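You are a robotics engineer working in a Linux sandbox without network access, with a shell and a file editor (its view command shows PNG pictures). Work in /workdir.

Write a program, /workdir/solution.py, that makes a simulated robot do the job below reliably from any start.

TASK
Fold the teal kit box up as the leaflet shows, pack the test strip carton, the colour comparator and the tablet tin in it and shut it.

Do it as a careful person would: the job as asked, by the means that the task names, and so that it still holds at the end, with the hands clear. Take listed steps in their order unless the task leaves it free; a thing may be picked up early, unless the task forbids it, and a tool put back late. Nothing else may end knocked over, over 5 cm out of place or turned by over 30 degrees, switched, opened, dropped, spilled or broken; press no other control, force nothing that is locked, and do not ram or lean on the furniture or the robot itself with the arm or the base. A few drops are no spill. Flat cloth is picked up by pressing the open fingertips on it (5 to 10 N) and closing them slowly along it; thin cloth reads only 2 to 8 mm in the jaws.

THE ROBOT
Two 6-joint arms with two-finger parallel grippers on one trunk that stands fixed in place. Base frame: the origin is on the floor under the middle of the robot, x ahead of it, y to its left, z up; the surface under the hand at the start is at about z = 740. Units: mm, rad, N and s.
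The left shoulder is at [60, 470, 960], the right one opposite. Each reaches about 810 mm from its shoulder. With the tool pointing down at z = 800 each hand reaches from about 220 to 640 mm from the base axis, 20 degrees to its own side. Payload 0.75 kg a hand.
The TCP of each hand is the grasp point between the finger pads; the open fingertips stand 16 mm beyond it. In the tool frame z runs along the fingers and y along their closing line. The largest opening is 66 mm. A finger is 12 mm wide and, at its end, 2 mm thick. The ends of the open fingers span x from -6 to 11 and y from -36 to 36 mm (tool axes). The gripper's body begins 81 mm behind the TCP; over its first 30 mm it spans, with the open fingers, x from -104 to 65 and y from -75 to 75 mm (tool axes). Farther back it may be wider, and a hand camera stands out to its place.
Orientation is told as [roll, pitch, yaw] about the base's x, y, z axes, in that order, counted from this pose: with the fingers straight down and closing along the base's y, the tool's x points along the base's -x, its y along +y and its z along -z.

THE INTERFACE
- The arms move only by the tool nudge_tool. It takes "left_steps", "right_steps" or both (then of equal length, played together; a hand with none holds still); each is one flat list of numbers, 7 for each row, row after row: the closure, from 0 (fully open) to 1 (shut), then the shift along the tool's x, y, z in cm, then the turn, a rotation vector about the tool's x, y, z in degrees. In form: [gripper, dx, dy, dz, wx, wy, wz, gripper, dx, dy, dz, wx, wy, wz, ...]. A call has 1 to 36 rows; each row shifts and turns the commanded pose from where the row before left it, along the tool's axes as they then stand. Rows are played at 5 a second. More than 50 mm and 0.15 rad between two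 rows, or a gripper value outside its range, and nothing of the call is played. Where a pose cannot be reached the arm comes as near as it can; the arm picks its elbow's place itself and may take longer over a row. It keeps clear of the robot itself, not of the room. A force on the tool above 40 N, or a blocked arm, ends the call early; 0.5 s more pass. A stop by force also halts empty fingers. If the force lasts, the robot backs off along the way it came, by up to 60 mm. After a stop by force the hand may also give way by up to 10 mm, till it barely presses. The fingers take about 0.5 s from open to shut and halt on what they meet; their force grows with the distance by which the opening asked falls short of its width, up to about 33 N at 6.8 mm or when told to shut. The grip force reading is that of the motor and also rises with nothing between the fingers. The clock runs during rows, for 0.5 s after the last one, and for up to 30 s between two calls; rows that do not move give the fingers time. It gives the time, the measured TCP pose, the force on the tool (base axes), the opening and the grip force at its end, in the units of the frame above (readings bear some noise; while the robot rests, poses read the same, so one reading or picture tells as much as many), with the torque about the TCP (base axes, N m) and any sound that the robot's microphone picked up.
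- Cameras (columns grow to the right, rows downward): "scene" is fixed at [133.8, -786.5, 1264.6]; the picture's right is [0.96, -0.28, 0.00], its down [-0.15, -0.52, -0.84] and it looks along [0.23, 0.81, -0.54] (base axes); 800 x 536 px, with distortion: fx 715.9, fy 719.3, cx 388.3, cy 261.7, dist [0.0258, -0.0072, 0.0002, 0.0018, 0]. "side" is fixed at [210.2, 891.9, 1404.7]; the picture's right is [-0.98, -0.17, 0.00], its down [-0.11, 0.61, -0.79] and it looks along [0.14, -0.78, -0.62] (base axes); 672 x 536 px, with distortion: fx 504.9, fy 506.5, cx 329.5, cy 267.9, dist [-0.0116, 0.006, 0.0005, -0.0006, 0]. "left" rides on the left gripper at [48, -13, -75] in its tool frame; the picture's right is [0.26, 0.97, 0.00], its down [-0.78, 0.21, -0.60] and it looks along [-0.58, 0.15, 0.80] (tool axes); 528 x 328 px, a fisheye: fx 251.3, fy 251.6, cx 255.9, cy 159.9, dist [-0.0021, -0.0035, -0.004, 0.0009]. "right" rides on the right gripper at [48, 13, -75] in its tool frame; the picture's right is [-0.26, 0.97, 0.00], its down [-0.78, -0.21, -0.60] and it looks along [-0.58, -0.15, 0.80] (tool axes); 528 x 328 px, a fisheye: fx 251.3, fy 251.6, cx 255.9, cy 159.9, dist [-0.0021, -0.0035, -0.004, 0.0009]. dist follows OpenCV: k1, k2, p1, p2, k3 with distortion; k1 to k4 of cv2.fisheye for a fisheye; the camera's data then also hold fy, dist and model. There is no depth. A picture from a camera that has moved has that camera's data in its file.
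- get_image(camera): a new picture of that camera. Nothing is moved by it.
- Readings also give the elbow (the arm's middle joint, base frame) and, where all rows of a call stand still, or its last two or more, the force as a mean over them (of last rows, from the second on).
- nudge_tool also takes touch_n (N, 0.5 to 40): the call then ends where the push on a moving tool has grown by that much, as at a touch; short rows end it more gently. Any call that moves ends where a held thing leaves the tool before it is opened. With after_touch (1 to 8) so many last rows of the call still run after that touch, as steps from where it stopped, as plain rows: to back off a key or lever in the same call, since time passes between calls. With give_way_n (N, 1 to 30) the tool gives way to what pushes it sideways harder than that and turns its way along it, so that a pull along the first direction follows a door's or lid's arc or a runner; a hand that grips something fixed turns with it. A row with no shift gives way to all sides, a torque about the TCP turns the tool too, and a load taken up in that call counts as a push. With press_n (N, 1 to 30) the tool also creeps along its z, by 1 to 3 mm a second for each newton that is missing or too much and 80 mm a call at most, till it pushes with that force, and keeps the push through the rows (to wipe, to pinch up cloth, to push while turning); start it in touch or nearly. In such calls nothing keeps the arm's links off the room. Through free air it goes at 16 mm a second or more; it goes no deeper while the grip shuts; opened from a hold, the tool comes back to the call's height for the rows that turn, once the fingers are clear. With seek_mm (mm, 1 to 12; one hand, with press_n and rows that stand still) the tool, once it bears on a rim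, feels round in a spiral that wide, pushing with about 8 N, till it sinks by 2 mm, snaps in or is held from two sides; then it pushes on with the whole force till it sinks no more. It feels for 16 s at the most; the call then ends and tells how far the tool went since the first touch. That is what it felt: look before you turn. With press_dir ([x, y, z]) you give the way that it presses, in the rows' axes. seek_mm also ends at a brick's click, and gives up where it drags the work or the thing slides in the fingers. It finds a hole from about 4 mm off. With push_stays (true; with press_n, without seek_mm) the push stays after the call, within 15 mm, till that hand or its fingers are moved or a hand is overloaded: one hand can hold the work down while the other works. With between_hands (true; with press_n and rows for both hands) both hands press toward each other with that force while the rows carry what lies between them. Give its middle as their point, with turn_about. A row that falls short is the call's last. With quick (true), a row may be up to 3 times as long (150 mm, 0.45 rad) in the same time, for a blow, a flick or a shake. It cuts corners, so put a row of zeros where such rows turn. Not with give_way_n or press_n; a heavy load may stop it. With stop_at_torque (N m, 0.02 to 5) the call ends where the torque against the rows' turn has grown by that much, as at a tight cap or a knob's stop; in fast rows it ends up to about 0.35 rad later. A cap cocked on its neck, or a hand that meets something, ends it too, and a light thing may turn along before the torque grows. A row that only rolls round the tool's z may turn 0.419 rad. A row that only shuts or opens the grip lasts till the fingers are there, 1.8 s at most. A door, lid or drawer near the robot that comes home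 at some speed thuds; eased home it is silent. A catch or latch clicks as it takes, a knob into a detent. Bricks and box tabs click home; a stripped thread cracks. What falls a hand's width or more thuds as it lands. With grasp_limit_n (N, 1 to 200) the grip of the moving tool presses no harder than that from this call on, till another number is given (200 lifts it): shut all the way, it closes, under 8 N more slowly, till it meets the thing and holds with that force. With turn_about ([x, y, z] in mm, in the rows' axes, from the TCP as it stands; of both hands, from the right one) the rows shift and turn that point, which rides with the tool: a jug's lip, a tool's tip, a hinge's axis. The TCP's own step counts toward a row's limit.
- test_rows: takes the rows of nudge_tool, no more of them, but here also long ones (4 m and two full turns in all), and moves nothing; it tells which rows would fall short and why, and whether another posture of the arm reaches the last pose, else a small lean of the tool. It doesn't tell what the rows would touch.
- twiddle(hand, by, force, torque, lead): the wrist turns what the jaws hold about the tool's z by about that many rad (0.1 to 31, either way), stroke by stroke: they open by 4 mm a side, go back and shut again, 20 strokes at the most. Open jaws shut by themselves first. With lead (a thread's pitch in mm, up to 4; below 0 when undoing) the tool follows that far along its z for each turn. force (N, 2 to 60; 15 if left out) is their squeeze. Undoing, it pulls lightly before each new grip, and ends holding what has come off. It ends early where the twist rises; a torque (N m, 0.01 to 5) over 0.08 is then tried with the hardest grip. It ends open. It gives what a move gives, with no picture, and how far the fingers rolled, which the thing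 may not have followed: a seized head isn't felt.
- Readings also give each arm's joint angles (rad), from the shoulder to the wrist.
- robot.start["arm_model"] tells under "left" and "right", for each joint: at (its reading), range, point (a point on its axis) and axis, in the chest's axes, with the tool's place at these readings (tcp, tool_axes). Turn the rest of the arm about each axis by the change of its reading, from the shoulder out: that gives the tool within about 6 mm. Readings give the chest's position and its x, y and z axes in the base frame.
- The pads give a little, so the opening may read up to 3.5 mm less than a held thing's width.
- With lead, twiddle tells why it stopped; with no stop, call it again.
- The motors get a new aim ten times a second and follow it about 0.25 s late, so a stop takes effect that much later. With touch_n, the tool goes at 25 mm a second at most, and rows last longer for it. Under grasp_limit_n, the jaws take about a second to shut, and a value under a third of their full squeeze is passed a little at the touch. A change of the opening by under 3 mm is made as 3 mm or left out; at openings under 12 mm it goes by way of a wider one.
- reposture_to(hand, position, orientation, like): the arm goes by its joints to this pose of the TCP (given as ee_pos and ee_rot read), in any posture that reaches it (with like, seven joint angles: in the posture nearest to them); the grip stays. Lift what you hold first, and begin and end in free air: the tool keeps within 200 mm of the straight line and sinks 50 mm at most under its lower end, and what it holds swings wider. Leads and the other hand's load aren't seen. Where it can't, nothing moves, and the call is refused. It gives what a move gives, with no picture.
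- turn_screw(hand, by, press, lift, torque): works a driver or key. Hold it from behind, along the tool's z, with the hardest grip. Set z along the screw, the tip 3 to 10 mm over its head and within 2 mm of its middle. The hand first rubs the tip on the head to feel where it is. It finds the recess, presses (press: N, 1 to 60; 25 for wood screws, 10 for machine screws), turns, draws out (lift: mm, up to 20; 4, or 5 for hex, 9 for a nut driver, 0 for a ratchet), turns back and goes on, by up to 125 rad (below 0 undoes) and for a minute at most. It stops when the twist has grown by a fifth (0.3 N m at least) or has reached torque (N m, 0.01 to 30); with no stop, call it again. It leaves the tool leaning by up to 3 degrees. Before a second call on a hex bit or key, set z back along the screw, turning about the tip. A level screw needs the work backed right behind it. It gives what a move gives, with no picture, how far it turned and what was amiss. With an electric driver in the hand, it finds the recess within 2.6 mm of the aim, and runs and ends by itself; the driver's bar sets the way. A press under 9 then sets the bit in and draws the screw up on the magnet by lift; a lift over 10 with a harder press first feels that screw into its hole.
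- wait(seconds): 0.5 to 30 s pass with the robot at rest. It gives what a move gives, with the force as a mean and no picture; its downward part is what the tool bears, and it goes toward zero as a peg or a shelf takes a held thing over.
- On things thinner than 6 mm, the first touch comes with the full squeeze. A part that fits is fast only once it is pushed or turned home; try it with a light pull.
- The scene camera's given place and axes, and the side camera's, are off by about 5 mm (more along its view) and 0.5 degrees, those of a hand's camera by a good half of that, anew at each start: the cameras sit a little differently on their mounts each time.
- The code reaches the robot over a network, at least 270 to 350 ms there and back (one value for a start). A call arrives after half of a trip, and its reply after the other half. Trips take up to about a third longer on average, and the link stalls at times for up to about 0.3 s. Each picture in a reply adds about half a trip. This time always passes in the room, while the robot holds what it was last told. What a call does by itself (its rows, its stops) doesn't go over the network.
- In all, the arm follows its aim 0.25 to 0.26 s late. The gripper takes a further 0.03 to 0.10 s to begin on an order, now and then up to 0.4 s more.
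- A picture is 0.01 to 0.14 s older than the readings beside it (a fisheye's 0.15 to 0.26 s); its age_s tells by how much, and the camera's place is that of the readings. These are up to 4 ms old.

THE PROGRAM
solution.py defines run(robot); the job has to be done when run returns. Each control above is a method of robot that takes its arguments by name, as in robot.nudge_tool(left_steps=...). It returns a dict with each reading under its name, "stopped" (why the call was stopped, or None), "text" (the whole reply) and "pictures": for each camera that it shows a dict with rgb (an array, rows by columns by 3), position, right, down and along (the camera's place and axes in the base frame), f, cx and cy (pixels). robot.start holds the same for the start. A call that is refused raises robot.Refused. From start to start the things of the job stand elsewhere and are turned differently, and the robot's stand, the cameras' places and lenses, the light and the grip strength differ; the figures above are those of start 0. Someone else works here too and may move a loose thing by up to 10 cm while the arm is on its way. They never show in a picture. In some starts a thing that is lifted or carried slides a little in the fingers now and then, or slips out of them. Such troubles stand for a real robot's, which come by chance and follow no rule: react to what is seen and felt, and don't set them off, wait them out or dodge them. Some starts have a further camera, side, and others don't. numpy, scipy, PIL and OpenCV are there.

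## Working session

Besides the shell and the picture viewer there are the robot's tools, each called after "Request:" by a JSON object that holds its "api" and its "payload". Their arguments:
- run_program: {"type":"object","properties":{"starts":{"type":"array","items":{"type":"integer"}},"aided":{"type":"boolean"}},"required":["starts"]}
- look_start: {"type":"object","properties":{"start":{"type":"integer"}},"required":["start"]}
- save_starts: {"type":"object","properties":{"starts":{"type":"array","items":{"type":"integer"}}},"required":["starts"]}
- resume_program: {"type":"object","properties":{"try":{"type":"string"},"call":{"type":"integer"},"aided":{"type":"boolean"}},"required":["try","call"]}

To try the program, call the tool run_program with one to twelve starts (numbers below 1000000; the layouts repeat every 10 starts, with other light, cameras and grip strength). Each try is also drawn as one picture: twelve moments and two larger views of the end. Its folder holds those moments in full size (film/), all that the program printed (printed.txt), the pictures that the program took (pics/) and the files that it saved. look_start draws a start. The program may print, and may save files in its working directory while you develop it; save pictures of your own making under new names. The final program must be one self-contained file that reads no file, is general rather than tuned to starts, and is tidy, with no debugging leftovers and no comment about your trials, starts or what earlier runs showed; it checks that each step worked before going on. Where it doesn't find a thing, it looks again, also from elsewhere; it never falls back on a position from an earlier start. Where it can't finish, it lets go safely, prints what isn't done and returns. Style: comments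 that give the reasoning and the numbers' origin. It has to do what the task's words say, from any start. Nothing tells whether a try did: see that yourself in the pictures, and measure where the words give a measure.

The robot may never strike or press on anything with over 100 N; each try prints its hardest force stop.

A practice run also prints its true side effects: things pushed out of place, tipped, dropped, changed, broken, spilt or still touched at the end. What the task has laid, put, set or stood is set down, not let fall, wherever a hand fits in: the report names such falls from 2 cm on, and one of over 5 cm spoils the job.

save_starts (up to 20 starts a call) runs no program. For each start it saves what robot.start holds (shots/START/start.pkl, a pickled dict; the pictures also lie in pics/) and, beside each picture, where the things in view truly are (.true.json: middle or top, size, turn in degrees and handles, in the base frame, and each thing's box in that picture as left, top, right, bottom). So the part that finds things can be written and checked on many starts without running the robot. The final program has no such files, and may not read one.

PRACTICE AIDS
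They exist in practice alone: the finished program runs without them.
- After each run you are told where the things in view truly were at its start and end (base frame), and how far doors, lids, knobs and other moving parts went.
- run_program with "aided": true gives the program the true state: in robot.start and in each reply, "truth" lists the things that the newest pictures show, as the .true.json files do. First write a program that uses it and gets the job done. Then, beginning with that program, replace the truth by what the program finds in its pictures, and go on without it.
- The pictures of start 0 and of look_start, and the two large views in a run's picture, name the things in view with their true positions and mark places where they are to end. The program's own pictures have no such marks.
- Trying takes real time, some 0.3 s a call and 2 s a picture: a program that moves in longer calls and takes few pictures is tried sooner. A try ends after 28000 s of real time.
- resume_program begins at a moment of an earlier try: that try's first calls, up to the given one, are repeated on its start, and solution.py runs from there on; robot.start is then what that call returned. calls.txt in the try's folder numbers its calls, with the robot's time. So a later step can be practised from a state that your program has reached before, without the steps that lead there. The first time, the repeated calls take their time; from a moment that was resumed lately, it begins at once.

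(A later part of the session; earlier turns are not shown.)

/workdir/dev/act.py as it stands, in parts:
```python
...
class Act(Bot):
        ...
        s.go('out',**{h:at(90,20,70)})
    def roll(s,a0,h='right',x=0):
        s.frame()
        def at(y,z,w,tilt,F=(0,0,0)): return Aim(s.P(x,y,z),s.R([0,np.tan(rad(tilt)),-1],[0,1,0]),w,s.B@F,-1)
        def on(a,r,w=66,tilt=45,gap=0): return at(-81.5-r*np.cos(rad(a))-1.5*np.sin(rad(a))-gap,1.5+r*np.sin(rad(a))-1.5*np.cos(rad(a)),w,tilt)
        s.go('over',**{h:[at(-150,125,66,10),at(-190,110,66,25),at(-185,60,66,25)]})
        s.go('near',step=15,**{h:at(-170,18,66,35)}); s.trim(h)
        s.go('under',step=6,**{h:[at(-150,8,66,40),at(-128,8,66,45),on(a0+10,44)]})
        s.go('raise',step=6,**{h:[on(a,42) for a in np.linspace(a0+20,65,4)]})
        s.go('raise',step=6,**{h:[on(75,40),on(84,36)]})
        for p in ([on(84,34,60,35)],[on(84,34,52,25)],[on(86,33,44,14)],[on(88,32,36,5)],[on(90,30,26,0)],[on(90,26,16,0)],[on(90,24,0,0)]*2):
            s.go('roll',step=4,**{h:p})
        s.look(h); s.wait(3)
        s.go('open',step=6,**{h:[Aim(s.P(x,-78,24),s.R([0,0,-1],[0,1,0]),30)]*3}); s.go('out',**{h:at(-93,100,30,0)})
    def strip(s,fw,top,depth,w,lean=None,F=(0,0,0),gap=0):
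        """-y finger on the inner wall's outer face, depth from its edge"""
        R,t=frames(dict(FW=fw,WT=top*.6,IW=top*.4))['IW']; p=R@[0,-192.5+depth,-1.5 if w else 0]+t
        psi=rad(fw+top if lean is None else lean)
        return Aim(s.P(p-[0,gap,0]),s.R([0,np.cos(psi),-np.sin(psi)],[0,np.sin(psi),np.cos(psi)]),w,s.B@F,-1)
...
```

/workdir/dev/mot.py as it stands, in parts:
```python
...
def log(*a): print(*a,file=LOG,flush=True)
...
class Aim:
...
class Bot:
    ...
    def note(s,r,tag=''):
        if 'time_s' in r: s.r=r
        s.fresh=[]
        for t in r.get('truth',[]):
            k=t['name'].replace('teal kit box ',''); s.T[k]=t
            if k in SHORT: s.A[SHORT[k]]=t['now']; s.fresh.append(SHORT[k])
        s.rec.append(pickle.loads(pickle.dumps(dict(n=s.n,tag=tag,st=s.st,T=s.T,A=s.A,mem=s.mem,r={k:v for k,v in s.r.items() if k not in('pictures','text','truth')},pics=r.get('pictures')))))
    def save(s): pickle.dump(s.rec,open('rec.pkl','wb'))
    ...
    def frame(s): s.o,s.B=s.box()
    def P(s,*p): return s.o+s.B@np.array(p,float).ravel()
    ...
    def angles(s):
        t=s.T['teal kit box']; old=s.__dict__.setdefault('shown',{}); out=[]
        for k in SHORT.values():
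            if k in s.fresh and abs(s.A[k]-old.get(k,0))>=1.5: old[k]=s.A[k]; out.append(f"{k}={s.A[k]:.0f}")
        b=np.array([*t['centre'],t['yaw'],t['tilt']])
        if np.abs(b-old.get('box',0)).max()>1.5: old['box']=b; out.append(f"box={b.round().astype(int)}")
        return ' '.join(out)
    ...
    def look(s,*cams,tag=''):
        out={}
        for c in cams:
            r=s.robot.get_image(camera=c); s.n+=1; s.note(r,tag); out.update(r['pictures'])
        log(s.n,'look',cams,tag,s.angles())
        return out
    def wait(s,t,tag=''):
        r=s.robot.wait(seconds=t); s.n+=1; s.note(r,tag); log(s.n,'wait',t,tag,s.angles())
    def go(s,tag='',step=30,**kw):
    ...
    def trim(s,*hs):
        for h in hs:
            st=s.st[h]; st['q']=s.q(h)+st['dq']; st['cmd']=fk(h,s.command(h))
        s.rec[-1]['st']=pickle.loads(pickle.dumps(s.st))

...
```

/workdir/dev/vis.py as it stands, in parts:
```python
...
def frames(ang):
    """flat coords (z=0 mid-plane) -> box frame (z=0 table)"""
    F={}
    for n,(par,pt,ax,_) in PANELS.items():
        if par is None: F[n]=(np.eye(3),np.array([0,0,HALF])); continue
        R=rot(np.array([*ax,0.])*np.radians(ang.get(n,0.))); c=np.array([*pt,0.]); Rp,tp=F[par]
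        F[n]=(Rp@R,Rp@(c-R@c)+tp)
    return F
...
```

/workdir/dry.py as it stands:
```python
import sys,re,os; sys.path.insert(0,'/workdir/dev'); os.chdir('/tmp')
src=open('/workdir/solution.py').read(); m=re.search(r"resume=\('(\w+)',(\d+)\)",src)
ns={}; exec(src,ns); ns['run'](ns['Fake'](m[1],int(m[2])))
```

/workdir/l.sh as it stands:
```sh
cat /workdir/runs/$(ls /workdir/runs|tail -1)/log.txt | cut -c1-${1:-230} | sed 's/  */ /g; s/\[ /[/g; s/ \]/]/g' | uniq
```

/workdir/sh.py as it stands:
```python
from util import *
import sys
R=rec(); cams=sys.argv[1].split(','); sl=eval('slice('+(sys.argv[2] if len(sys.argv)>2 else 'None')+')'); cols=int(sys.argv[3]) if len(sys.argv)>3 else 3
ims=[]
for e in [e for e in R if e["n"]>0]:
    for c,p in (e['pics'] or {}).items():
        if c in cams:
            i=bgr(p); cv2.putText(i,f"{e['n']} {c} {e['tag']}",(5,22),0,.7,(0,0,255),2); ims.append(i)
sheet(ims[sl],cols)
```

Request:
{"api": "resume_program", "payload": {"try": "022_start2", "call": 115, "aided": true}}

```text
start 2: the program ran to its end; ended at 457 s after 41 calls; force stops 0; side effects: kit box is still touched; kit box inner is still touched; picture: runs/026_start2/film.png
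truly, at the start (base frame, mm): teal kit box middle [346.0, -6.0, 741.0], turned 5.0 degrees; test strip carton middle [358.0, -247.0, 750.0], turned -178.0 degrees; teal kit box inside top [346.0, -4.0, 743.0], turned 5.0 degrees; colour comparator middle [433.0, 404.0, 751.0], turned 116.0 degrees; tablet tin middle [469.0, -274.0, 750.0], turned 74.0 degrees; teal kit box inner wall middle [360.0, -173.0, 741.0], turned to -0.0 degrees (shut 90.0, open 0.0); teal kit box wall top middle [358.0, -144.0, 741.0], turned to -0.0 degrees (shut 90.0, open 0.0); teal kit box front wall middle [355.0, -114.0, 741.0], turned to -0.0 degrees (shut 90.0, open 0.0); teal kit box back wall middle [337.0, 102.0, 741.0], turned to -0.0 degrees (shut 90.0, open 0.0); teal kit box lid middle [328.0, 204.0, 741.0], turned to 0.0 degrees (shut 90.0, open 0.0); teal kit box left front ear middle [227.0, -124.0, 741.0], turned to -0.0 degrees (shut 90.0, open 0.0); teal kit box right front ear middle [483.0, -103.0, 741.0], turned to -0.0 degrees (shut 90.0, open 0.0); teal kit box left back ear middle [209.0, 90.0, 741.0], turned to 0.0 degrees (shut 90.0, open 0.0); teal kit box right back ear middle [465.0, 112.0, 741.0], turned to 0.0 degrees (shut 90.0, open 0.0); teal kit box left lid wing middle [211.0, 198.0, 741.0], turned to 0.0 degrees (shut 90.0, open 0.0); teal kit box right lid wing middle [445.0, 218.0, 741.0], turned to 0.0 degrees (shut 90.0, open 0.0)
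truly, at the end (base frame, mm): teal kit box middle [374.0, 1.0, 741.0], turned -4.0 degrees; test strip carton middle [358.0, -247.0, 750.0], turned -178.0 degrees; teal kit box inside top [374.0, 3.0, 743.0], turned -4.0 degrees; colour comparator middle [433.0, 404.0, 751.0], turned 116.0 degrees; tablet tin middle [469.0, -274.0, 750.0], turned 74.0 degrees; teal kit box inner wall middle [367.0, -102.0, 817.0], turned to 44.8 degrees (shut 90.0, open 0.0); teal kit box back wall middle [382.0, 109.0, 742.0], turned to 0.2 degrees (shut 90.0, open 0.0); teal kit box wall top middle [366.0, -110.0, 790.0], turned to 7.8 degrees (shut 90.0, open 0.0); teal kit box left back ear middle [303.0, 85.0, 772.0], turned to 89.0 degrees (shut 90.0, open 0.0); teal kit box right back ear middle [457.0, 74.0, 773.0], turned to 89.4 degrees (shut 90.0, open 0.0); teal kit box front wall middle [367.0, -95.0, 764.0], turned to 57.6 degrees (shut 90.0, open 0.0); teal kit box right front ear middle [446.0, -83.0, 773.0], turned to 89.4 degrees (shut 90.0, open 0.0); teal kit box left side middle [269.0, 8.0, 768.0], turned to 81.3 degrees (shut 90.0, open 0.0); teal kit box left front ear middle [292.0, -72.0, 772.0], turned to 88.6 degrees (shut 90.0, open 0.0); teal kit box right side middle [480.0, -6.0, 768.0], turned to 79.6 degrees (shut 90.0, open 0.0); teal kit box lid middle [389.0, 212.0, 742.0], turned to -0.2 degrees (shut 90.0, open 0.0)
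truly, parts that move: teal kit box inner wall turns from 90 (shut) to 0 (open) degrees: -0 at the start, -0 to 106.2 on the way, 44.8 at the end; teal kit box wall top turns from 90 (shut) to 0 (open) degrees: -0 at the start, -0 to 19.8 on the way, 7.8 at the end; teal kit box front wall turns from 90 (shut) to 0 (open) degrees: -0 at the start, -0.1 to 82.4 on the way, 57.6 at the end; teal kit box back wall turns from 90 (shut) to 0 (open) degrees: -0 at the start, -0 to 0.2 on the way, 0.2 at the end; teal kit box lid turns from 90 (shut) to 0 (open) degrees: 0 at the start, -0.2 to 0 on the way, -0.2 at the end; teal kit box left front ear turns from 90 (shut) to 0 (open) degrees: -0 at the start, -0 to 88.7 on the way, 88.6 at the end; teal kit box right front ear turns from 90 (shut) to 0 (open) degrees: -0 at the start, -0 to 89.5 on the way, 89.4 at the end; teal kit box left back ear turns from 90 (shut) to 0 (open) degrees: 0 at the start, 0 to 89.1 on the way, 89 at the end
```

```bash
cd /workdir; ./l.sh
```

```text
118 hold l p=2,39,4 e=2,-2,1 F=-3,5,24 w=0 LS=81 RS=80 LFE=89 RFE=90 LBE=89 RBE=90 box=[373 2 741 -4 0] 
121 push r p=3,-159,8 e=3,1,2 F=-5,-17,6 w=66 
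122 push r p=4,-159,8 e=4,1,2 F=-5,-22,11 w=66 
123 arc r p=-11,-116,67 e=-10,21,1 F=1,-1,-5 w=66 WT=4 IW=13 
124 wait 3 
125 let r p=-1,-166,34 e=0,1,-1 F=5,6,-4 w=66 
126 look ('right',) 
127 behind r p=2,-162,11 e=2,2,2 F=-5,-4,3 w=66 
128 raise r p=4,-105,75 e=4,-9,-4 F=-7,-11,3 w=66 FW=29 WT=19 IW=34 
129 pinch r p=4,-136,69 e=4,-9,-3 F=6,4,0 w=2 FW=32 IW=30 
130 twist r p=4,-139,39 e=4,-2,4 F=-5,-8,9 w=2 FW=-0 IW=72 
131 twist r p=3,-121,32 e=3,0,2 F=-5,-10,4 w=2 IW=105 
132 wait 8 
133 carry r p=3,-107,66 e=3,-6,-4 F=-10,-18,2 w=2 FW=38 WT=14 IW=76 
134 wait 5 
135 let r p=3,-127,55 e=3,-4,-4 F=6,10,-1 w=2 FW=19 WT=11 
136 let r p=2,-112,98 e=2,-2,-5 F=1,0,-5 w=30 WT=9 IW=62 
138 look ('right', 'side') 
141 under r p=4,-101,43 e=4,-4,-2 F=-1,-2,-7 w=66 FW=27 
142 raise r p=6,-86,55 e=6,-9,-7 F=0,-6,-5 w=66 FW=49 
143 raise r p=9,-72,58 e=9,-8,-3 F=-5,-11,4 w=66 FW=70 
144 roll r p=9,-70,50 e=9,-8,-3 F=-4,-10,3 w=60 
145 roll r p=9,-71,43 e=9,-8,-4 F=-6,-10,2 w=52 FW=66 
146 roll r p=9,-73,37 e=9,-9,-2 F=-6,-10,4 w=44 FW=70 
147 roll r p=8,-74,33 e=8,-8,-2 F=-6,-12,4 w=35 FW=76 WT=6 IW=58 
148 roll r p=9,-77,31 e=9,-7,0 F=-5,-12,4 w=24 FW=80 IW=44 
149 roll r p=8,-81,28 e=8,-6,1 F=6,6,2 w=14 FW=82 WT=2 IW=32 
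150 roll r p=8,-85,27 e=8,-2,1 F=7,9,0 w=3 WT=0 IW=20 
151 look ('right',) 
152 wait 3 
153 open r p=8,-84,23 e=8,-6,-1 F=-5,-10,3 w=31 FW=70 WT=6 IW=38 
156 look ('right', 'side') FW=58 IW=45
```

```bash
cd /workdir; python sh.py right,side 1,None 3
```

```text
(no output)
```

View /workdir/v/a.png

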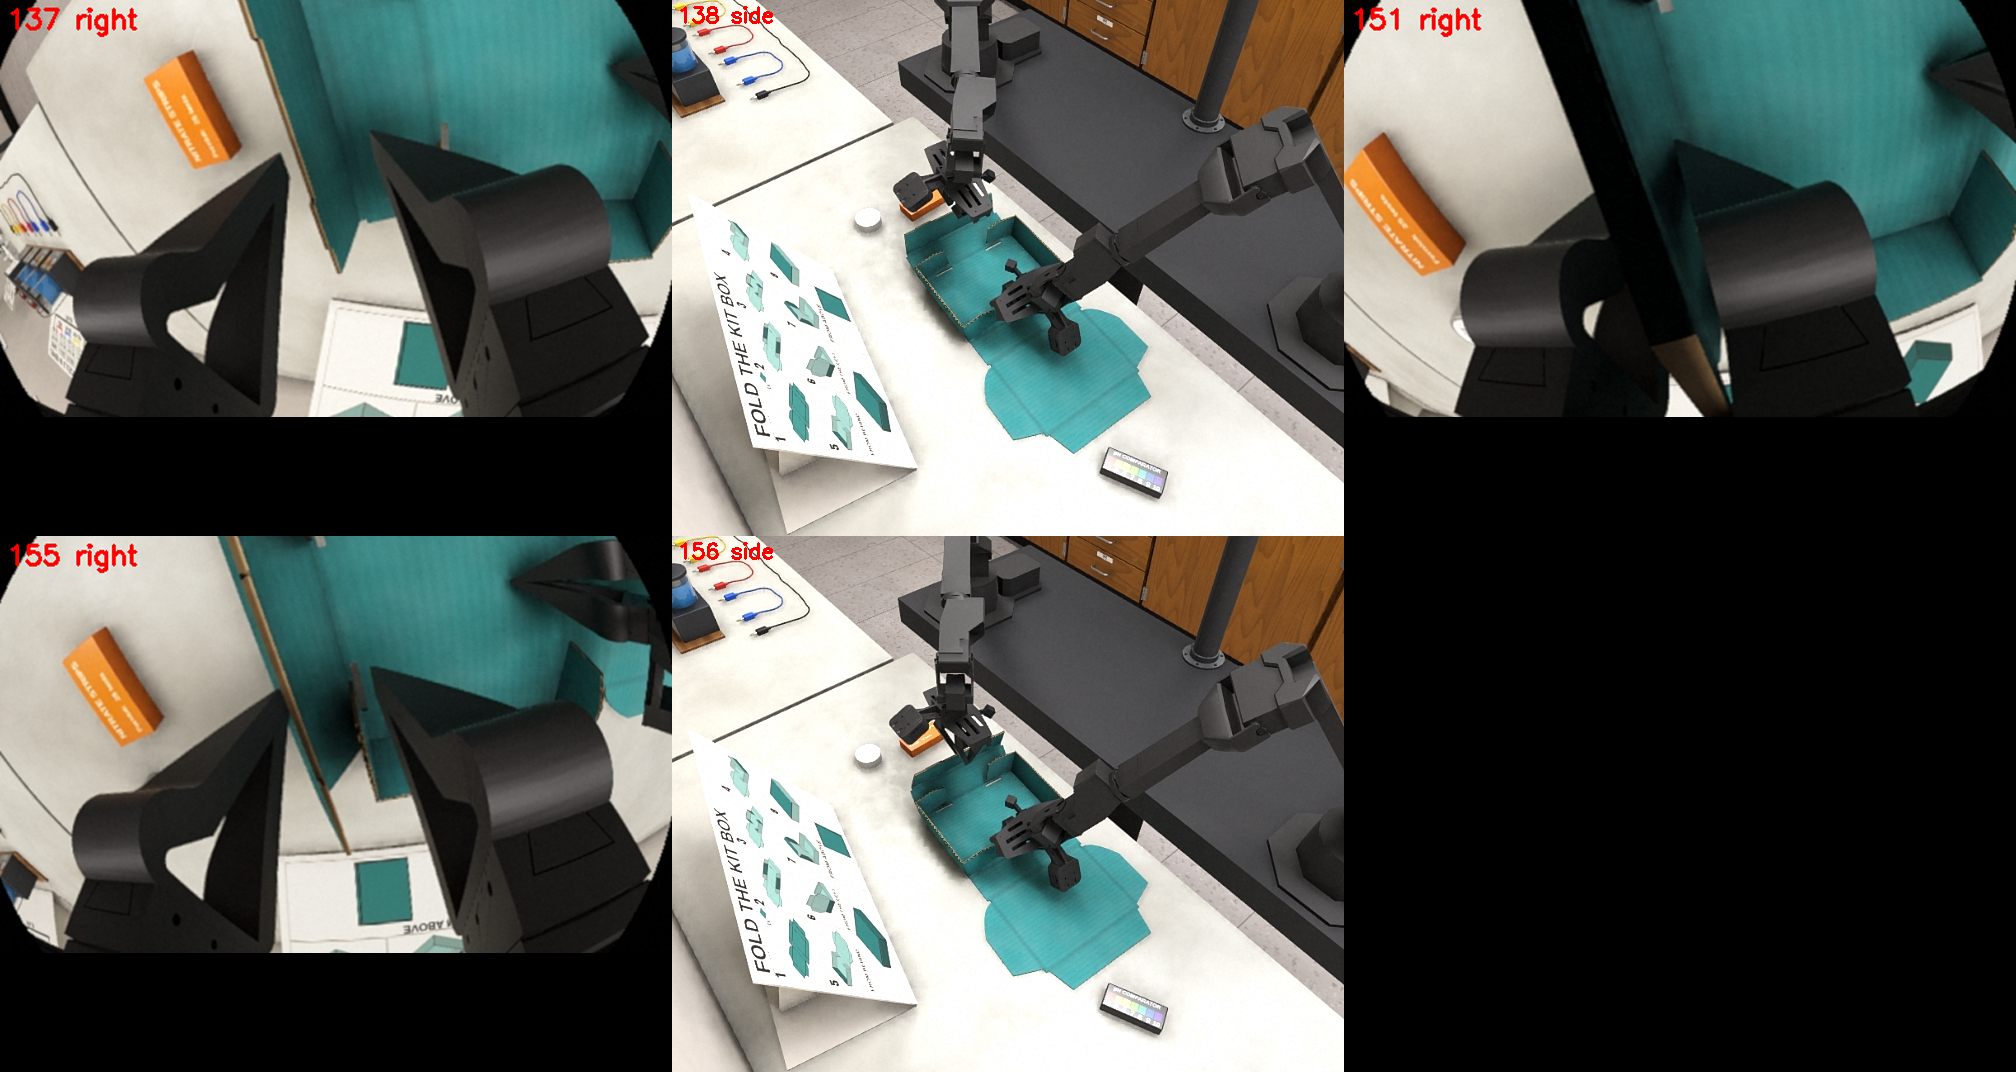

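```bash
cd /workdir; python - <<'E'
s=open('dev/act.py').read()
a=s.index("    def roll(s"); b=s.index("    def strip(s")
s=s[:a]+'''    def roll(s,fw0,top0,h='right',x=0):
        s.frame()
        def at(y,z,w,tilt,F=(0,0,0),finger=1): return Aim(s.P(x,y,z),s.R([0,np.tan(rad(tilt)),-1],[0,1,0]),w,s.B@F,finger)
        def on(fw,top,w=66,tilt=35,gap=0,dz=0,f=4):
            R,t=frames(dict(FW=fw,WT=top*.45,IW=top*.55))['IW']; p=R@[0,-178,-1.5]+t
            return at(p[1]-gap-2*(fw+top<170),p[2]+dz,w,tilt,R[:,2]*f)
        s.go('over',**{h:[at(-130,135,66,10),on(fw0,top0,gap=25,dz=65,f=0)]})
        s.go('near',step=15,**{h:on(fw0,top0,gap=20,f=0)}); s.trim(h)
        s.go('push',step=6,**{h:[on(fw0,top0,f=0),on(fw0+8,top0+14),on(48,90)]})
        for p in ([on(65,96)],[on(78,102,56,42)],[on(83,115,48,32,f=8)],[on(86,130,38,16,f=8)],[on(88,150,28,0,f=8)],[at(-78,17,16,0,finger=0)],[at(-78,17,0,0,finger=0)]*3):
            s.go('roll',step=4,**{h:p})
        s.look(h); s.wait(3)
        s.go('open',step=6,**{h:[at(-78,17,30,0,finger=0)]*3}); s.go('out',**{h:at(-78,100,30,0,finger=0)})
'''+s[b:]
open('dev/act.py','w').write(s)
E
cat > solution.py <<'E'
import sys; sys.path.insert(0,'/workdir/dev')
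from act import *
def run(robot):
    b=Act(robot,resume=('026_start2',138))
    try:
        b.roll(b.A['FW'],b.A['WT']+b.A['IW']); b.look('right','side')
    finally: b.save()
E
python dry.py
```

```text
(no output)
```

Request:
{"api": "resume_program", "payload": {"try": "026_start2", "call": 138, "aided": true}}

```text
start 2: the program crashed; ended at 447 s after 11 calls; force stops 0; side effects: kit box is still touched; kit box inner is still touched; picture: runs/027_start2/film.png
truly, at the start (base frame, mm): teal kit box middle [346.0, -6.0, 741.0], turned 5.0 degrees; test strip carton middle [358.0, -247.0, 750.0], turned -178.0 degrees; teal kit box inside top [346.0, -4.0, 743.0], turned 5.0 degrees; colour comparator middle [433.0, 404.0, 751.0], turned 116.0 degrees; tablet tin middle [469.0, -274.0, 750.0], turned 74.0 degrees; teal kit box inner wall middle [360.0, -173.0, 741.0], turned to -0.0 degrees (shut 90.0, open 0.0); teal kit box wall top middle [358.0, -144.0, 741.0], turned to -0.0 degrees (shut 90.0, open 0.0); teal kit box front wall middle [355.0, -114.0, 741.0], turned to -0.0 degrees (shut 90.0, open 0.0); teal kit box back wall middle [337.0, 102.0, 741.0], turned to -0.0 degrees (shut 90.0, open 0.0); teal kit box lid middle [328.0, 204.0, 741.0], turned to 0.0 degrees (shut 90.0, open 0.0); teal kit box left front ear middle [227.0, -124.0, 741.0], turned to -0.0 degrees (shut 90.0, open 0.0); teal kit box right front ear middle [483.0, -103.0, 741.0], turned to -0.0 degrees (shut 90.0, open 0.0); teal kit box left back ear middle [209.0, 90.0, 741.0], turned to 0.0 degrees (shut 90.0, open 0.0); teal kit box right back ear middle [465.0, 112.0, 741.0], turned to 0.0 degrees (shut 90.0, open 0.0); teal kit box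 left lid wing middle [211.0, 198.0, 741.0], turned to 0.0 degrees (shut 90.0, open 0.0); teal kit box right lid wing middle [445.0, 218.0, 741.0], turned to 0.0 degrees (shut 90.0, open 0.0)
truly, at the end (base frame, mm): teal kit box middle [387.0, 14.0, 741.0], turned -1.0 degrees; test strip carton middle [358.0, -247.0, 750.0], turned -178.0 degrees; teal kit box inside top [387.0, 15.0, 743.0], turned -1.0 degrees; colour comparator middle [433.0, 404.0, 751.0], turned 116.0 degrees; tablet tin middle [469.0, -274.0, 750.0], turned 74.0 degrees; teal kit box inner wall middle [384.0, -125.0, 769.0], turned to 86.1 degrees (shut 90.0, open 0.0); teal kit box wall top middle [384.0, -124.0, 742.0], turned to 8.3 degrees (shut 90.0, open 0.0); teal kit box front wall middle [385.0, -94.0, 741.0], turned to -0.0 degrees (shut 90.0, open 0.0); teal kit box back wall middle [390.0, 122.0, 742.0], turned to 0.1 degrees (shut 90.0, open 0.0); teal kit box left back ear middle [312.0, 94.0, 772.0], turned to 89.0 degrees (shut 90.0, open 0.0); teal kit box right back ear middle [466.0, 90.0, 773.0], turned to 89.4 degrees (shut 90.0, open 0.0); teal kit box right front ear middle [463.0, -67.0, 773.0], turned to 89.4 degrees (shut 90.0, open 0.0); teal kit box left front ear middle [309.0, -63.0, 772.0], turned to 88.6 degrees (shut 90.0, open 0.0); teal kit box left side middle [282.0, 16.0, 768.0], turned to 81.2 degrees (shut 90.0, open 0.0); teal kit box right side middle [493.0, 11.0, 768.0], turned to 79.6 degrees (shut 90.0, open 0.0); teal kit box lid middle [392.0, 225.0, 742.0], turned to -0.2 degrees (shut 90.0, open 0.0)
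truly, parts that move: teal kit box inner wall turns from 90 (shut) to 0 (open) degrees: -0 at the start, -0 to 113.8 on the way, 86.1 at the end; teal kit box wall top turns from 90 (shut) to 0 (open) degrees: -0 at the start, -0 to 19.8 on the way, 8.3 at the end; teal kit box front wall turns from 90 (shut) to 0 (open) degrees: -0 at the start, -0.1 to 37.7 on the way, -0 at the end; teal kit box back wall turns from 90 (shut) to 0 (open) degrees: -0 at the start, -0 to 0.3 on the way, 0.1 at the end; teal kit box lid turns from 90 (shut) to 0 (open) degrees: 0 at the start, -0.4 to 0 on the way, -0.2 at the end; teal kit box left front ear turns from 90 (shut) to 0 (open) degrees: -0 at the start, -0 to 88.7 on the way, 88.6 at the end; teal kit box right front ear turns from 90 (shut) to 0 (open) degrees: -0 at the start, -0 to 89.5 on the way, 89.4 at the end; teal kit box left back ear turns from 90 (shut) to 0 (open) degrees: 0 at the start, 0 to 89.1 on the way, 89 at the end
Traceback (most recent call last):
  File "solution.py", line 6, in run
    b.roll(b.A['FW'],b.A['WT']+b.A['IW']); b.look('right','side')
    ~~~~~~^^^^^^^^^^^^^^^^^^^^^^^^^^^^^^^
  File "/workdir/dev/act.py", line 81, in roll
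    s.go('roll',step=4,**{h:p})
    ~~~~^^^^^^^^^^^^^^^^^^^^^^^
  File "/workdir/dev/mot.py", line 115, in go
    if bad: s.look('side','scene'); raise RuntimeError('stopped')
                                    ^^^^^^^^^^^^^^^^^^^^^^^^^^^^^
RuntimeError: stopped
```

```bash
cd /workdir; ./l.sh
```

```text
141 push r p=-2,-117,53 e=-2,3,-1 F=-4,-6,2 w=66 LS=81 RS=80 LFE=89 RFE=90 LBE=89 RBE=89 FW=17 WT=8 IW=62 box=[374 1 741 -4 0] 
142 roll r p=5,-110,43 e=5,-14,-8 F=-9,-18,8 w=66 WT=12 IW=77 
143 roll r p=7,-116,27 e=20,-33,-15 F=-6,-28,14 w=59 FW=-0 WT=20 IW=112 box=[385 11 741 -2 0] 
144 roll r p=8,-117,20 e=21,-38,-16 F=-8,-27,14 w=50 WT=16 
145 roll r p=7,-120,15 e=20,-41,-18 F=-4,-19,5 w=40 FW=3 IW=98 
146 roll r p=6,-124,13 e=19,-42,-14 F=-8,-21,5 w=30 FW=6 IW=96 
 STOP stopped in row 4 (right hand): the held thing left the tool; the commanded pose is now the measured one
 NOTE stopped in row 4 (right hand) the held thing left the tool; the commanded pose is now the measured one
147 roll r p=4,-134,7 e=20,-43,-10 F=-2,-3,3 w=16 FW=0 WT=8 IW=87 box=[387 14 741 -1 0] 
149 look ('side', 'scene') 
```

```bash
cd /workdir; python - <<'E'
s=open('dev/act.py').read()
a=s.index("    def roll(s"); b=s.index("    def strip(s")
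s=s[:a]+'''    def roll(s,a0,h='right',x=0):
        s.frame()
        def at(y,z,w,tilt,F=(0,0,0),finger=-1): return Aim(s.P(x,y,z),s.R([0,np.tan(rad(tilt)),-1],[0,1,0]),w,s.B@F,finger)
        def on(a,r,w=66,tilt=45,F=(0,0,0)): return at(-81.5-r*np.cos(rad(a))-1.5*np.sin(rad(a)),1.5+r*np.sin(rad(a))-1.5*np.cos(rad(a)),w,tilt,F)
        s.go('over',**{h:[at(-150,125,66,10),at(-190,110,66,25),at(-185,60,66,25)]})
        s.go('near',step=15,**{h:at(-165,18,66,35)}); s.trim(h)
        s.go('under',step=6,**{h:[at(-150,6,66,35),at(-126,6,66,35),on(a0+12,44,tilt=35),on(45,44,tilt=35)]}); s.trim(h)
        s.go('raise',step=6,**{h:[on(60,44,tilt=40),on(75,44,tilt=50)]}); s.trim(h)
        s.go('raise',step=6,**{h:[on(84,44,tilt=55)]}); s.trim(h)
        for p in ([on(85,40,50,55)],[on(85,34,44,42)],[on(86,28,42,25)],[on(88,26,36,10)],[on(89,24,27,0)],[on(90,22,16,0)],[at(-78,20,0,0,finger=0)]*3):
            s.go('roll',step=4,**{h:p})
        s.look(h); s.wait(3)
        s.go('open',step=6,**{h:[at(-78,20,30,0,finger=0)]*3}); s.go('out',**{h:at(-78,100,30,0,finger=0)})
'''+s[b:]
open('dev/act.py','w').write(s)
E
cat > solution.py <<'E'
import sys; sys.path.insert(0,'/workdir/dev')
from act import *
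def run(robot):
    b=Act(robot,resume=('026_start2',138))
    try:
        b.roll(b.A['FW']); b.look('right','side')
    except RuntimeError: pass
    finally: b.save()
E
python dry.py
```

```text
(no output)
```

Request:
{"api": "resume_program", "payload": {"try": "026_start2", "call": 138, "aided": true}}

```text
start 2: the program ran to its end; ended at 458 s after 18 calls; force stops 0; side effects: kit box is still touched; picture: runs/028_start2/film.png
truly, at the start (base frame, mm): teal kit box middle [346.0, -6.0, 741.0], turned 5.0 degrees; test strip carton middle [358.0, -247.0, 750.0], turned -178.0 degrees; teal kit box inside top [346.0, -4.0, 743.0], turned 5.0 degrees; colour comparator middle [433.0, 404.0, 751.0], turned 116.0 degrees; tablet tin middle [469.0, -274.0, 750.0], turned 74.0 degrees; teal kit box inner wall middle [360.0, -173.0, 741.0], turned to -0.0 degrees (shut 90.0, open 0.0); teal kit box wall top middle [358.0, -144.0, 741.0], turned to -0.0 degrees (shut 90.0, open 0.0); teal kit box front wall middle [355.0, -114.0, 741.0], turned to -0.0 degrees (shut 90.0, open 0.0); teal kit box back wall middle [337.0, 102.0, 741.0], turned to -0.0 degrees (shut 90.0, open 0.0); teal kit box lid middle [328.0, 204.0, 741.0], turned to 0.0 degrees (shut 90.0, open 0.0); teal kit box left front ear middle [227.0, -124.0, 741.0], turned to -0.0 degrees (shut 90.0, open 0.0); teal kit box right front ear middle [483.0, -103.0, 741.0], turned to -0.0 degrees (shut 90.0, open 0.0); teal kit box left back ear middle [209.0, 90.0, 741.0], turned to 0.0 degrees (shut 90.0, open 0.0); teal kit box right back ear middle [465.0, 112.0, 741.0], turned to 0.0 degrees (shut 90.0, open 0.0); teal kit box left lid wing middle [211.0, 198.0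, 741.0], turned to 0.0 degrees (shut 90.0, open 0.0); teal kit box right lid wing middle [445.0, 218.0, 741.0], turned to 0.0 degrees (shut 90.0, open 0.0)
truly, at the end (base frame, mm): teal kit box middle [374.0, 1.0, 741.0], turned -4.0 degrees; test strip carton middle [358.0, -247.0, 750.0], turned -178.0 degrees; teal kit box inside top [374.0, 3.0, 743.0], turned -4.0 degrees; colour comparator middle [433.0, 404.0, 751.0], turned 116.0 degrees; tablet tin middle [469.0, -274.0, 750.0], turned 74.0 degrees; teal kit box inner wall middle [368.0, -94.0, 805.0], turned to 73.0 degrees (shut 90.0, open 0.0); teal kit box back wall middle [382.0, 109.0, 742.0], turned to 0.2 degrees (shut 90.0, open 0.0); teal kit box wall top middle [366.0, -114.0, 787.0], turned to 19.9 degrees (shut 90.0, open 0.0); teal kit box left back ear middle [303.0, 85.0, 772.0], turned to 89.0 degrees (shut 90.0, open 0.0); teal kit box right back ear middle [457.0, 74.0, 773.0], turned to 89.4 degrees (shut 90.0, open 0.0); teal kit box front wall middle [367.0, -97.0, 762.0], turned to 51.9 degrees (shut 90.0, open 0.0); teal kit box right front ear middle [446.0, -83.0, 773.0], turned to 88.6 degrees (shut 90.0, open 0.0); teal kit box left front ear middle [293.0, -72.0, 772.0], turned to 88.9 degrees (shut 90.0, open 0.0); teal kit box left side middle [269.0, 9.0, 768.0], turned to 81.4 degrees (shut 90.0, open 0.0); teal kit box right side middle [480.0, -6.0, 768.0], turned to 79.8 degrees (shut 90.0, open 0.0); teal kit box lid middle [389.0, 212.0, 742.0], turned to -0.2 degrees (shut 90.0, open 0.0)
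truly, parts that move: teal kit box inner wall turns from 90 (shut) to 0 (open) degrees: -0 at the start, -0 to 123.9 on the way, 73 at the end; teal kit box wall top turns from 90 (shut) to 0 (open) degrees: -0 at the start, -0 to 42.3 on the way, 19.9 at the end; teal kit box front wall turns from 90 (shut) to 0 (open) degrees: -0 at the start, -0 to 90.7 on the way, 51.9 at the end; teal kit box back wall turns from 90 (shut) to 0 (open) degrees: -0 at the start, -0 to 0.2 on the way, 0.2 at the end; teal kit box lid turns from 90 (shut) to 0 (open) degrees: 0 at the start, -0.2 to 0 on the way, -0.2 at the end; teal kit box left front ear turns from 90 (shut) to 0 (open) degrees: -0 at the start, -0 to 92.2 on the way, 88.9 at the end; teal kit box right front ear turns from 90 (shut) to 0 (open) degrees: -0 at the start, -0 to 91.7 on the way, 88.6 at the end; teal kit box left back ear turns from 90 (shut) to 0 (open) degrees: 0 at the start, 0 to 89 on the way, 89 at the end
```

```bash
cd /workdir; ./l.sh
```

```text
141 under r p=3,-93,44 e=3,-6,-6 F=1,-3,-9 w=66 LS=81 RS=80 LFE=89 RFE=90 LBE=89 RBE=89 FW=37 WT=9 IW=62 box=[374 1 741 -4 0] 
142 raise r p=2,-75,70 e=2,-2,1 F=2,-1,2 w=66 FW=73 
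143 raise r p=0,-68,74 e=0,1,2 F=1,-2,2 w=66 FW=86 
144 roll r p=-2,-69,63 e=-2,3,1 F=1,-1,4 w=50 FW=90 
145 roll r p=3,-67,55 e=3,3,5 F=0,-3,-5 w=45 LFE=90 IW=68 
146 roll r p=3,-64,45 e=3,2,7 F=-6,-10,6 w=40 LFE=92 RFE=92 WT=12 IW=92 
147 roll r p=3,-63,41 e=3,3,10 F=-6,-12,10 w=37 RS=82 WT=15 IW=104 
148 roll r p=3,-65,38 e=3,5,12 F=-5,-13,12 w=32 LS=83 WT=20 IW=110 
149 roll r p=3,-70,38 e=3,5,14 F=3,3,9 w=24 RS=84 LFE=90 RFE=90 WT=24 IW=116 
150 roll r p=3,-72,38 e=3,6,18 F=-1,-2,14 w=18 LS=86 RS=86 WT=31 IW=120 
151 look ('right',) IW=122
152 wait 3 WT=42 IW=124
153 open r p=3,-72,35 e=3,6,15 F=1,0,4 w=30 FW=88 WT=31 IW=113 
156 look ('right', 'side') LS=81 RS=80 FW=52 WT=20 IW=73
```

```bash
cd /workdir; python sh.py right,side None 3
```

```text
(no output)
```

View /workdir/v/a.png

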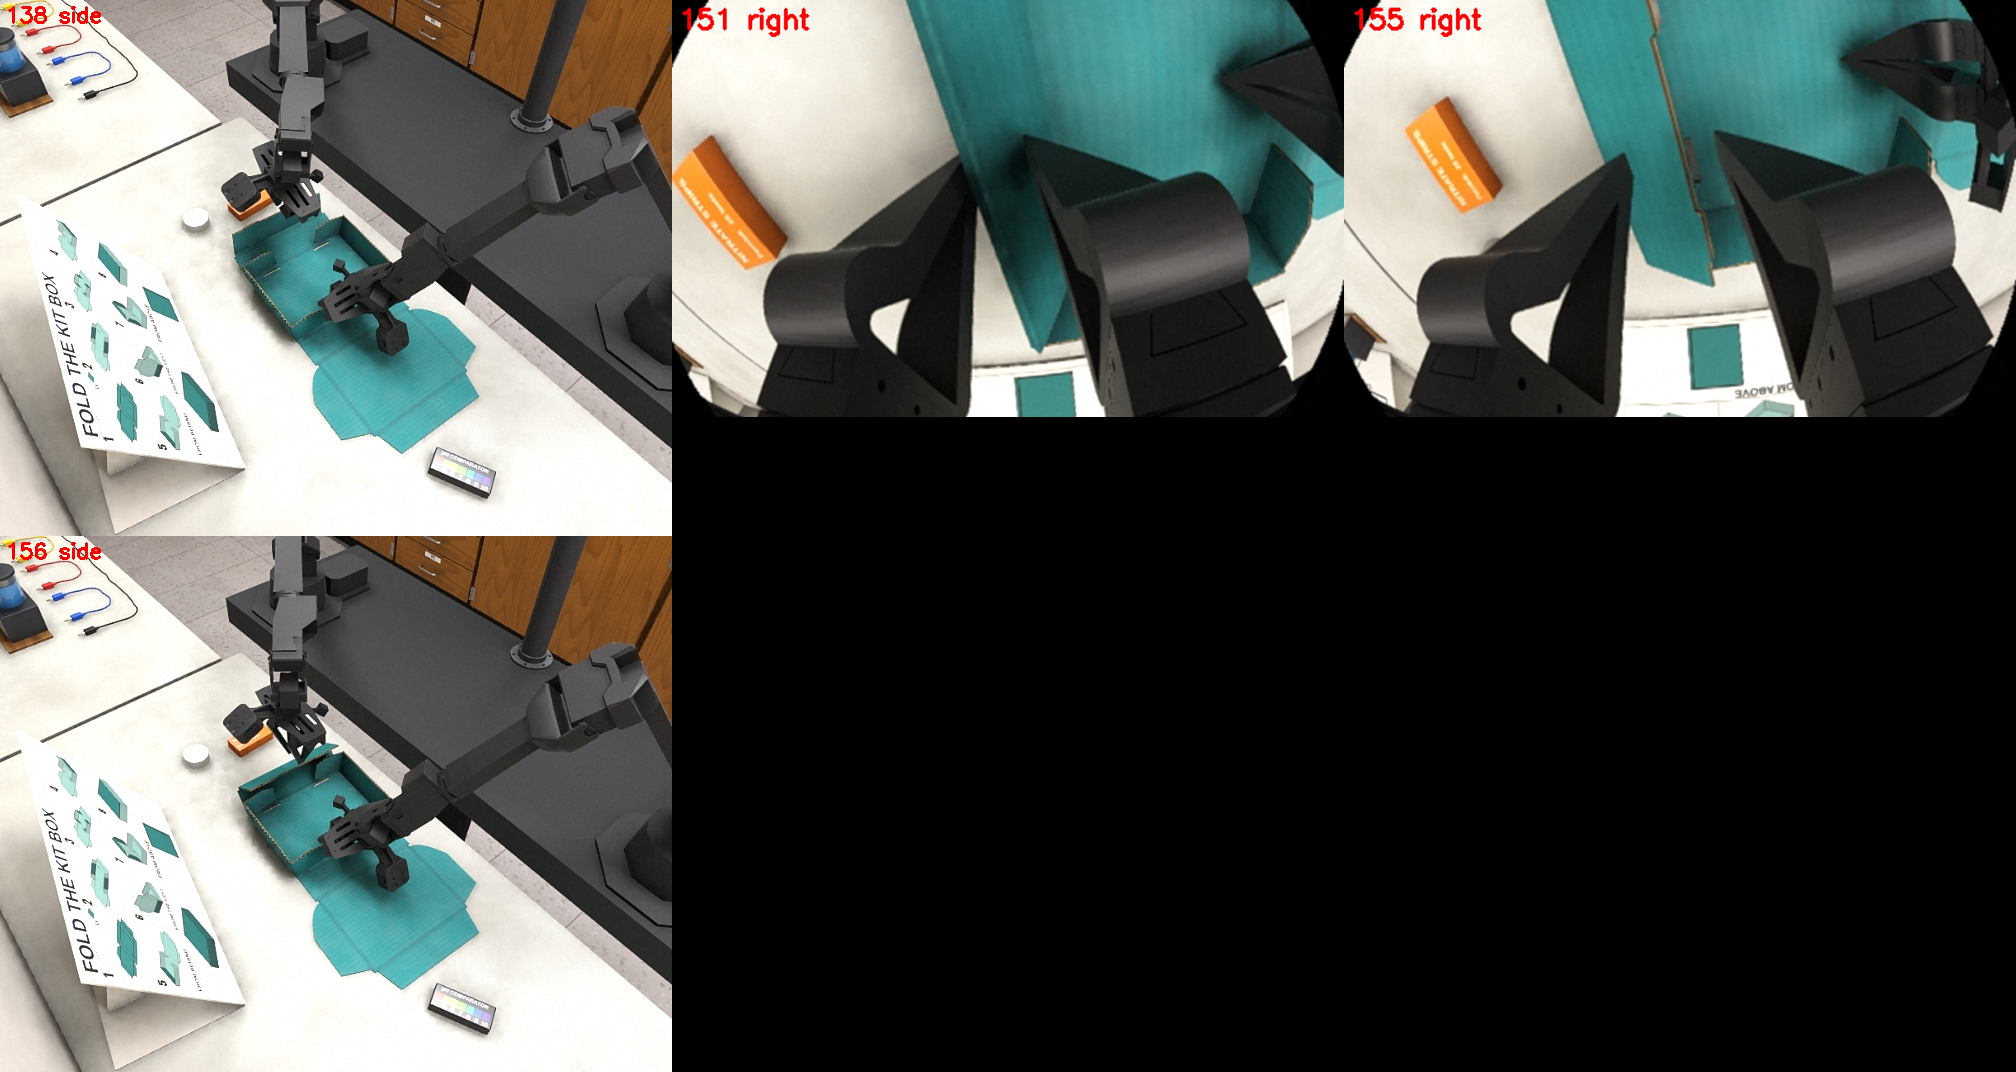

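```bash
cd /workdir; python - <<'E'
s=open('dev/act.py').read()
a=s.index("        s.go('raise',step=6,**{h:[on(84,44,tilt=55)]})"); b=s.index("        s.go('open',step=6,**{h:[at(-78,20,30")
s=s[:a]+'''        s.go('raise',step=6,**{h:[on(82,44,tilt=58)]}); s.trim(h)
        s.go('lower',step=6,**{h:[on(80,25,tilt=58)]}); s.trim(h)
        for p in ([on(82,18,62,48)],[on(84,18,52,35)],[on(86,18,43,20)],[on(88,18,34,8)],[on(89,17,24,0)],[on(90,16,16,0)],[at(-78,16,0,0,finger=0)]*3):
            s.go('roll',step=4,**{h:p})
        s.look(h); s.wait(3); s.wait(5)
'''+s[b:]
open('dev/act.py','w').write(s)
s=open('dev/mot.py').read()
s=s.replace("s.note(r,tag); log(s.n,'wait',t,tag,s.angles())","s.note(r,tag); log(s.n,'wait',t,tag,s.angles(),[l for l in r['text'].split('\\n') if 'click' in l or 'sound' in l] or '')")
open('dev/mot.py','w').write(s)
E
python dry.py
```

```text
(no output)
```

Request:
{"api": "resume_program", "payload": {"try": "026_start2", "call": 138, "aided": true}}

```text
start 2: the program ran to its end; ended at 446 s after 11 calls; force stops 0; side effects: kit box is still touched; kit box front is still touched; kit box inner is still touched; picture: runs/029_start2/film.png
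truly, at the start (base frame, mm): teal kit box middle [346.0, -6.0, 741.0], turned 5.0 degrees; test strip carton middle [358.0, -247.0, 750.0], turned -178.0 degrees; teal kit box inside top [346.0, -4.0, 743.0], turned 5.0 degrees; colour comparator middle [433.0, 404.0, 751.0], turned 116.0 degrees; tablet tin middle [469.0, -274.0, 750.0], turned 74.0 degrees; teal kit box inner wall middle [360.0, -173.0, 741.0], turned to -0.0 degrees (shut 90.0, open 0.0); teal kit box wall top middle [358.0, -144.0, 741.0], turned to -0.0 degrees (shut 90.0, open 0.0); teal kit box front wall middle [355.0, -114.0, 741.0], turned to -0.0 degrees (shut 90.0, open 0.0); teal kit box back wall middle [337.0, 102.0, 741.0], turned to -0.0 degrees (shut 90.0, open 0.0); teal kit box lid middle [328.0, 204.0, 741.0], turned to 0.0 degrees (shut 90.0, open 0.0); teal kit box left front ear middle [227.0, -124.0, 741.0], turned to -0.0 degrees (shut 90.0, open 0.0); teal kit box right front ear middle [483.0, -103.0, 741.0], turned to -0.0 degrees (shut 90.0, open 0.0); teal kit box left back ear middle [209.0, 90.0, 741.0], turned to 0.0 degrees (shut 90.0, open 0.0); teal kit box right back ear middle [465.0, 112.0, 741.0], turned to 0.0 degrees (shut 90.0, open 0.0); teal kit box left lid wing middle [211.0, 198.0, 741.0], turned to 0.0 degrees (shut 90.0, open 0.0); teal kit box right lid wing middle [445.0, 218.0, 741.0], turned to 0.0 degrees (shut 90.0, open 0.0)
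truly, at the end (base frame, mm): teal kit box middle [374.0, 1.0, 741.0], turned -4.0 degrees; test strip carton middle [358.0, -247.0, 750.0], turned -178.0 degrees; teal kit box inside top [374.0, 2.0, 743.0], turned -4.0 degrees; colour comparator middle [433.0, 404.0, 751.0], turned 116.0 degrees; tablet tin middle [469.0, -274.0, 750.0], turned 74.0 degrees; teal kit box inner wall middle [370.0, -57.0, 788.0], turned to 104.2 degrees (shut 90.0, open 0.0); teal kit box wall top middle [369.0, -81.0, 798.0], turned to 15.6 degrees (shut 90.0, open 0.0); teal kit box front wall middle [369.0, -81.0, 768.0], turned to 89.2 degrees (shut 90.0, open 0.0); teal kit box back wall middle [382.0, 109.0, 742.0], turned to 0.0 degrees (shut 90.0, open 0.0); teal kit box right front ear middle [445.0, -83.0, 772.0], turned to 89.5 degrees (shut 90.0, open 0.0); teal kit box left back ear middle [304.0, 85.0, 772.0], turned to 89.0 degrees (shut 90.0, open 0.0); teal kit box left front ear middle [293.0, -72.0, 772.0], turned to 89.5 degrees (shut 90.0, open 0.0); teal kit box right back ear middle [456.0, 74.0, 772.0], turned to 89.4 degrees (shut 90.0, open 0.0); teal kit box left side middle [269.0, 8.0, 768.0], turned to 82.2 degrees (shut 90.0, open 0.0); teal kit box right side middle [479.0, -7.0, 768.0], turned to 82.2 degrees (shut 90.0, open 0.0); teal kit box lid middle [389.0, 211.0, 742.0], turned to -0.1 degrees (shut 90.0, open 0.0)
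truly, parts that move: teal kit box inner wall turns from 90 (shut) to 0 (open) degrees: -0 at the start, -0 to 104.2 on the way, 104.2 at the end; teal kit box wall top turns from 90 (shut) to 0 (open) degrees: -0 at the start, -0 to 15.6 on the way, 15.6 at the end; teal kit box front wall turns from 90 (shut) to 0 (open) degrees: -0 at the start, -0 to 90.2 on the way, 89.2 at the end; teal kit box back wall turns from 90 (shut) to 0 (open) degrees: -0 at the start, -0 to 0.1 on the way, 0 at the end; teal kit box lid turns from 90 (shut) to 0 (open) degrees: 0 at the start, -0.1 to 0 on the way, -0.1 at the end; teal kit box left front ear turns from 90 (shut) to 0 (open) degrees: -0 at the start, -0 to 90.9 on the way, 89.5 at the end; teal kit box right front ear turns from 90 (shut) to 0 (open) degrees: -0 at the start, -0 to 91.1 on the way, 89.5 at the end; teal kit box left back ear turns from 90 (shut) to 0 (open) degrees: 0 at the start, 0 to 89 on the way, 89 at the end
```

```bash
cd /workdir; ./l.sh
```

```text
141 under r p=3,-93,45 e=3,-6,-5 F=1,-2,-9 w=66 LS=81 RS=80 LFE=89 RFE=90 LBE=89 RBE=89 FW=37 WT=9 IW=62 box=[374 1 741 -4 0] 
142 raise r p=2,-74,70 e=2,-1,1 F=2,-1,2 w=66 FW=74 
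143 raise r p=0,-71,74 e=0,1,1 F=1,-2,2 w=66 FW=83 
144 lower r p=3,-69,55 e=3,0,2 F=-3,-8,5 w=66 
145 roll r p=2,-65,44 e=2,0,2 F=-2,-5,-4 w=61 FW=85 WT=11 IW=79 
146 roll r p=1,-62,38 e=1,2,3 F=-3,-8,2 w=51 LFE=91 RFE=91 FW=90 WT=13 IW=92 
 STOP stopped in row 8 (right hand): the held thing left the tool; the commanded pose is now the measured one
 NOTE stopped in row 8 (right hand) the held thing left the tool; the commanded pose is now the measured one
147 roll r p=1,-63,35 e=1,1,8 F=-1,-2,2 w=50 RS=82 LFE=89 RFE=89 WT=16 IW=102 
149 look ('side', 'scene') IW=104
```

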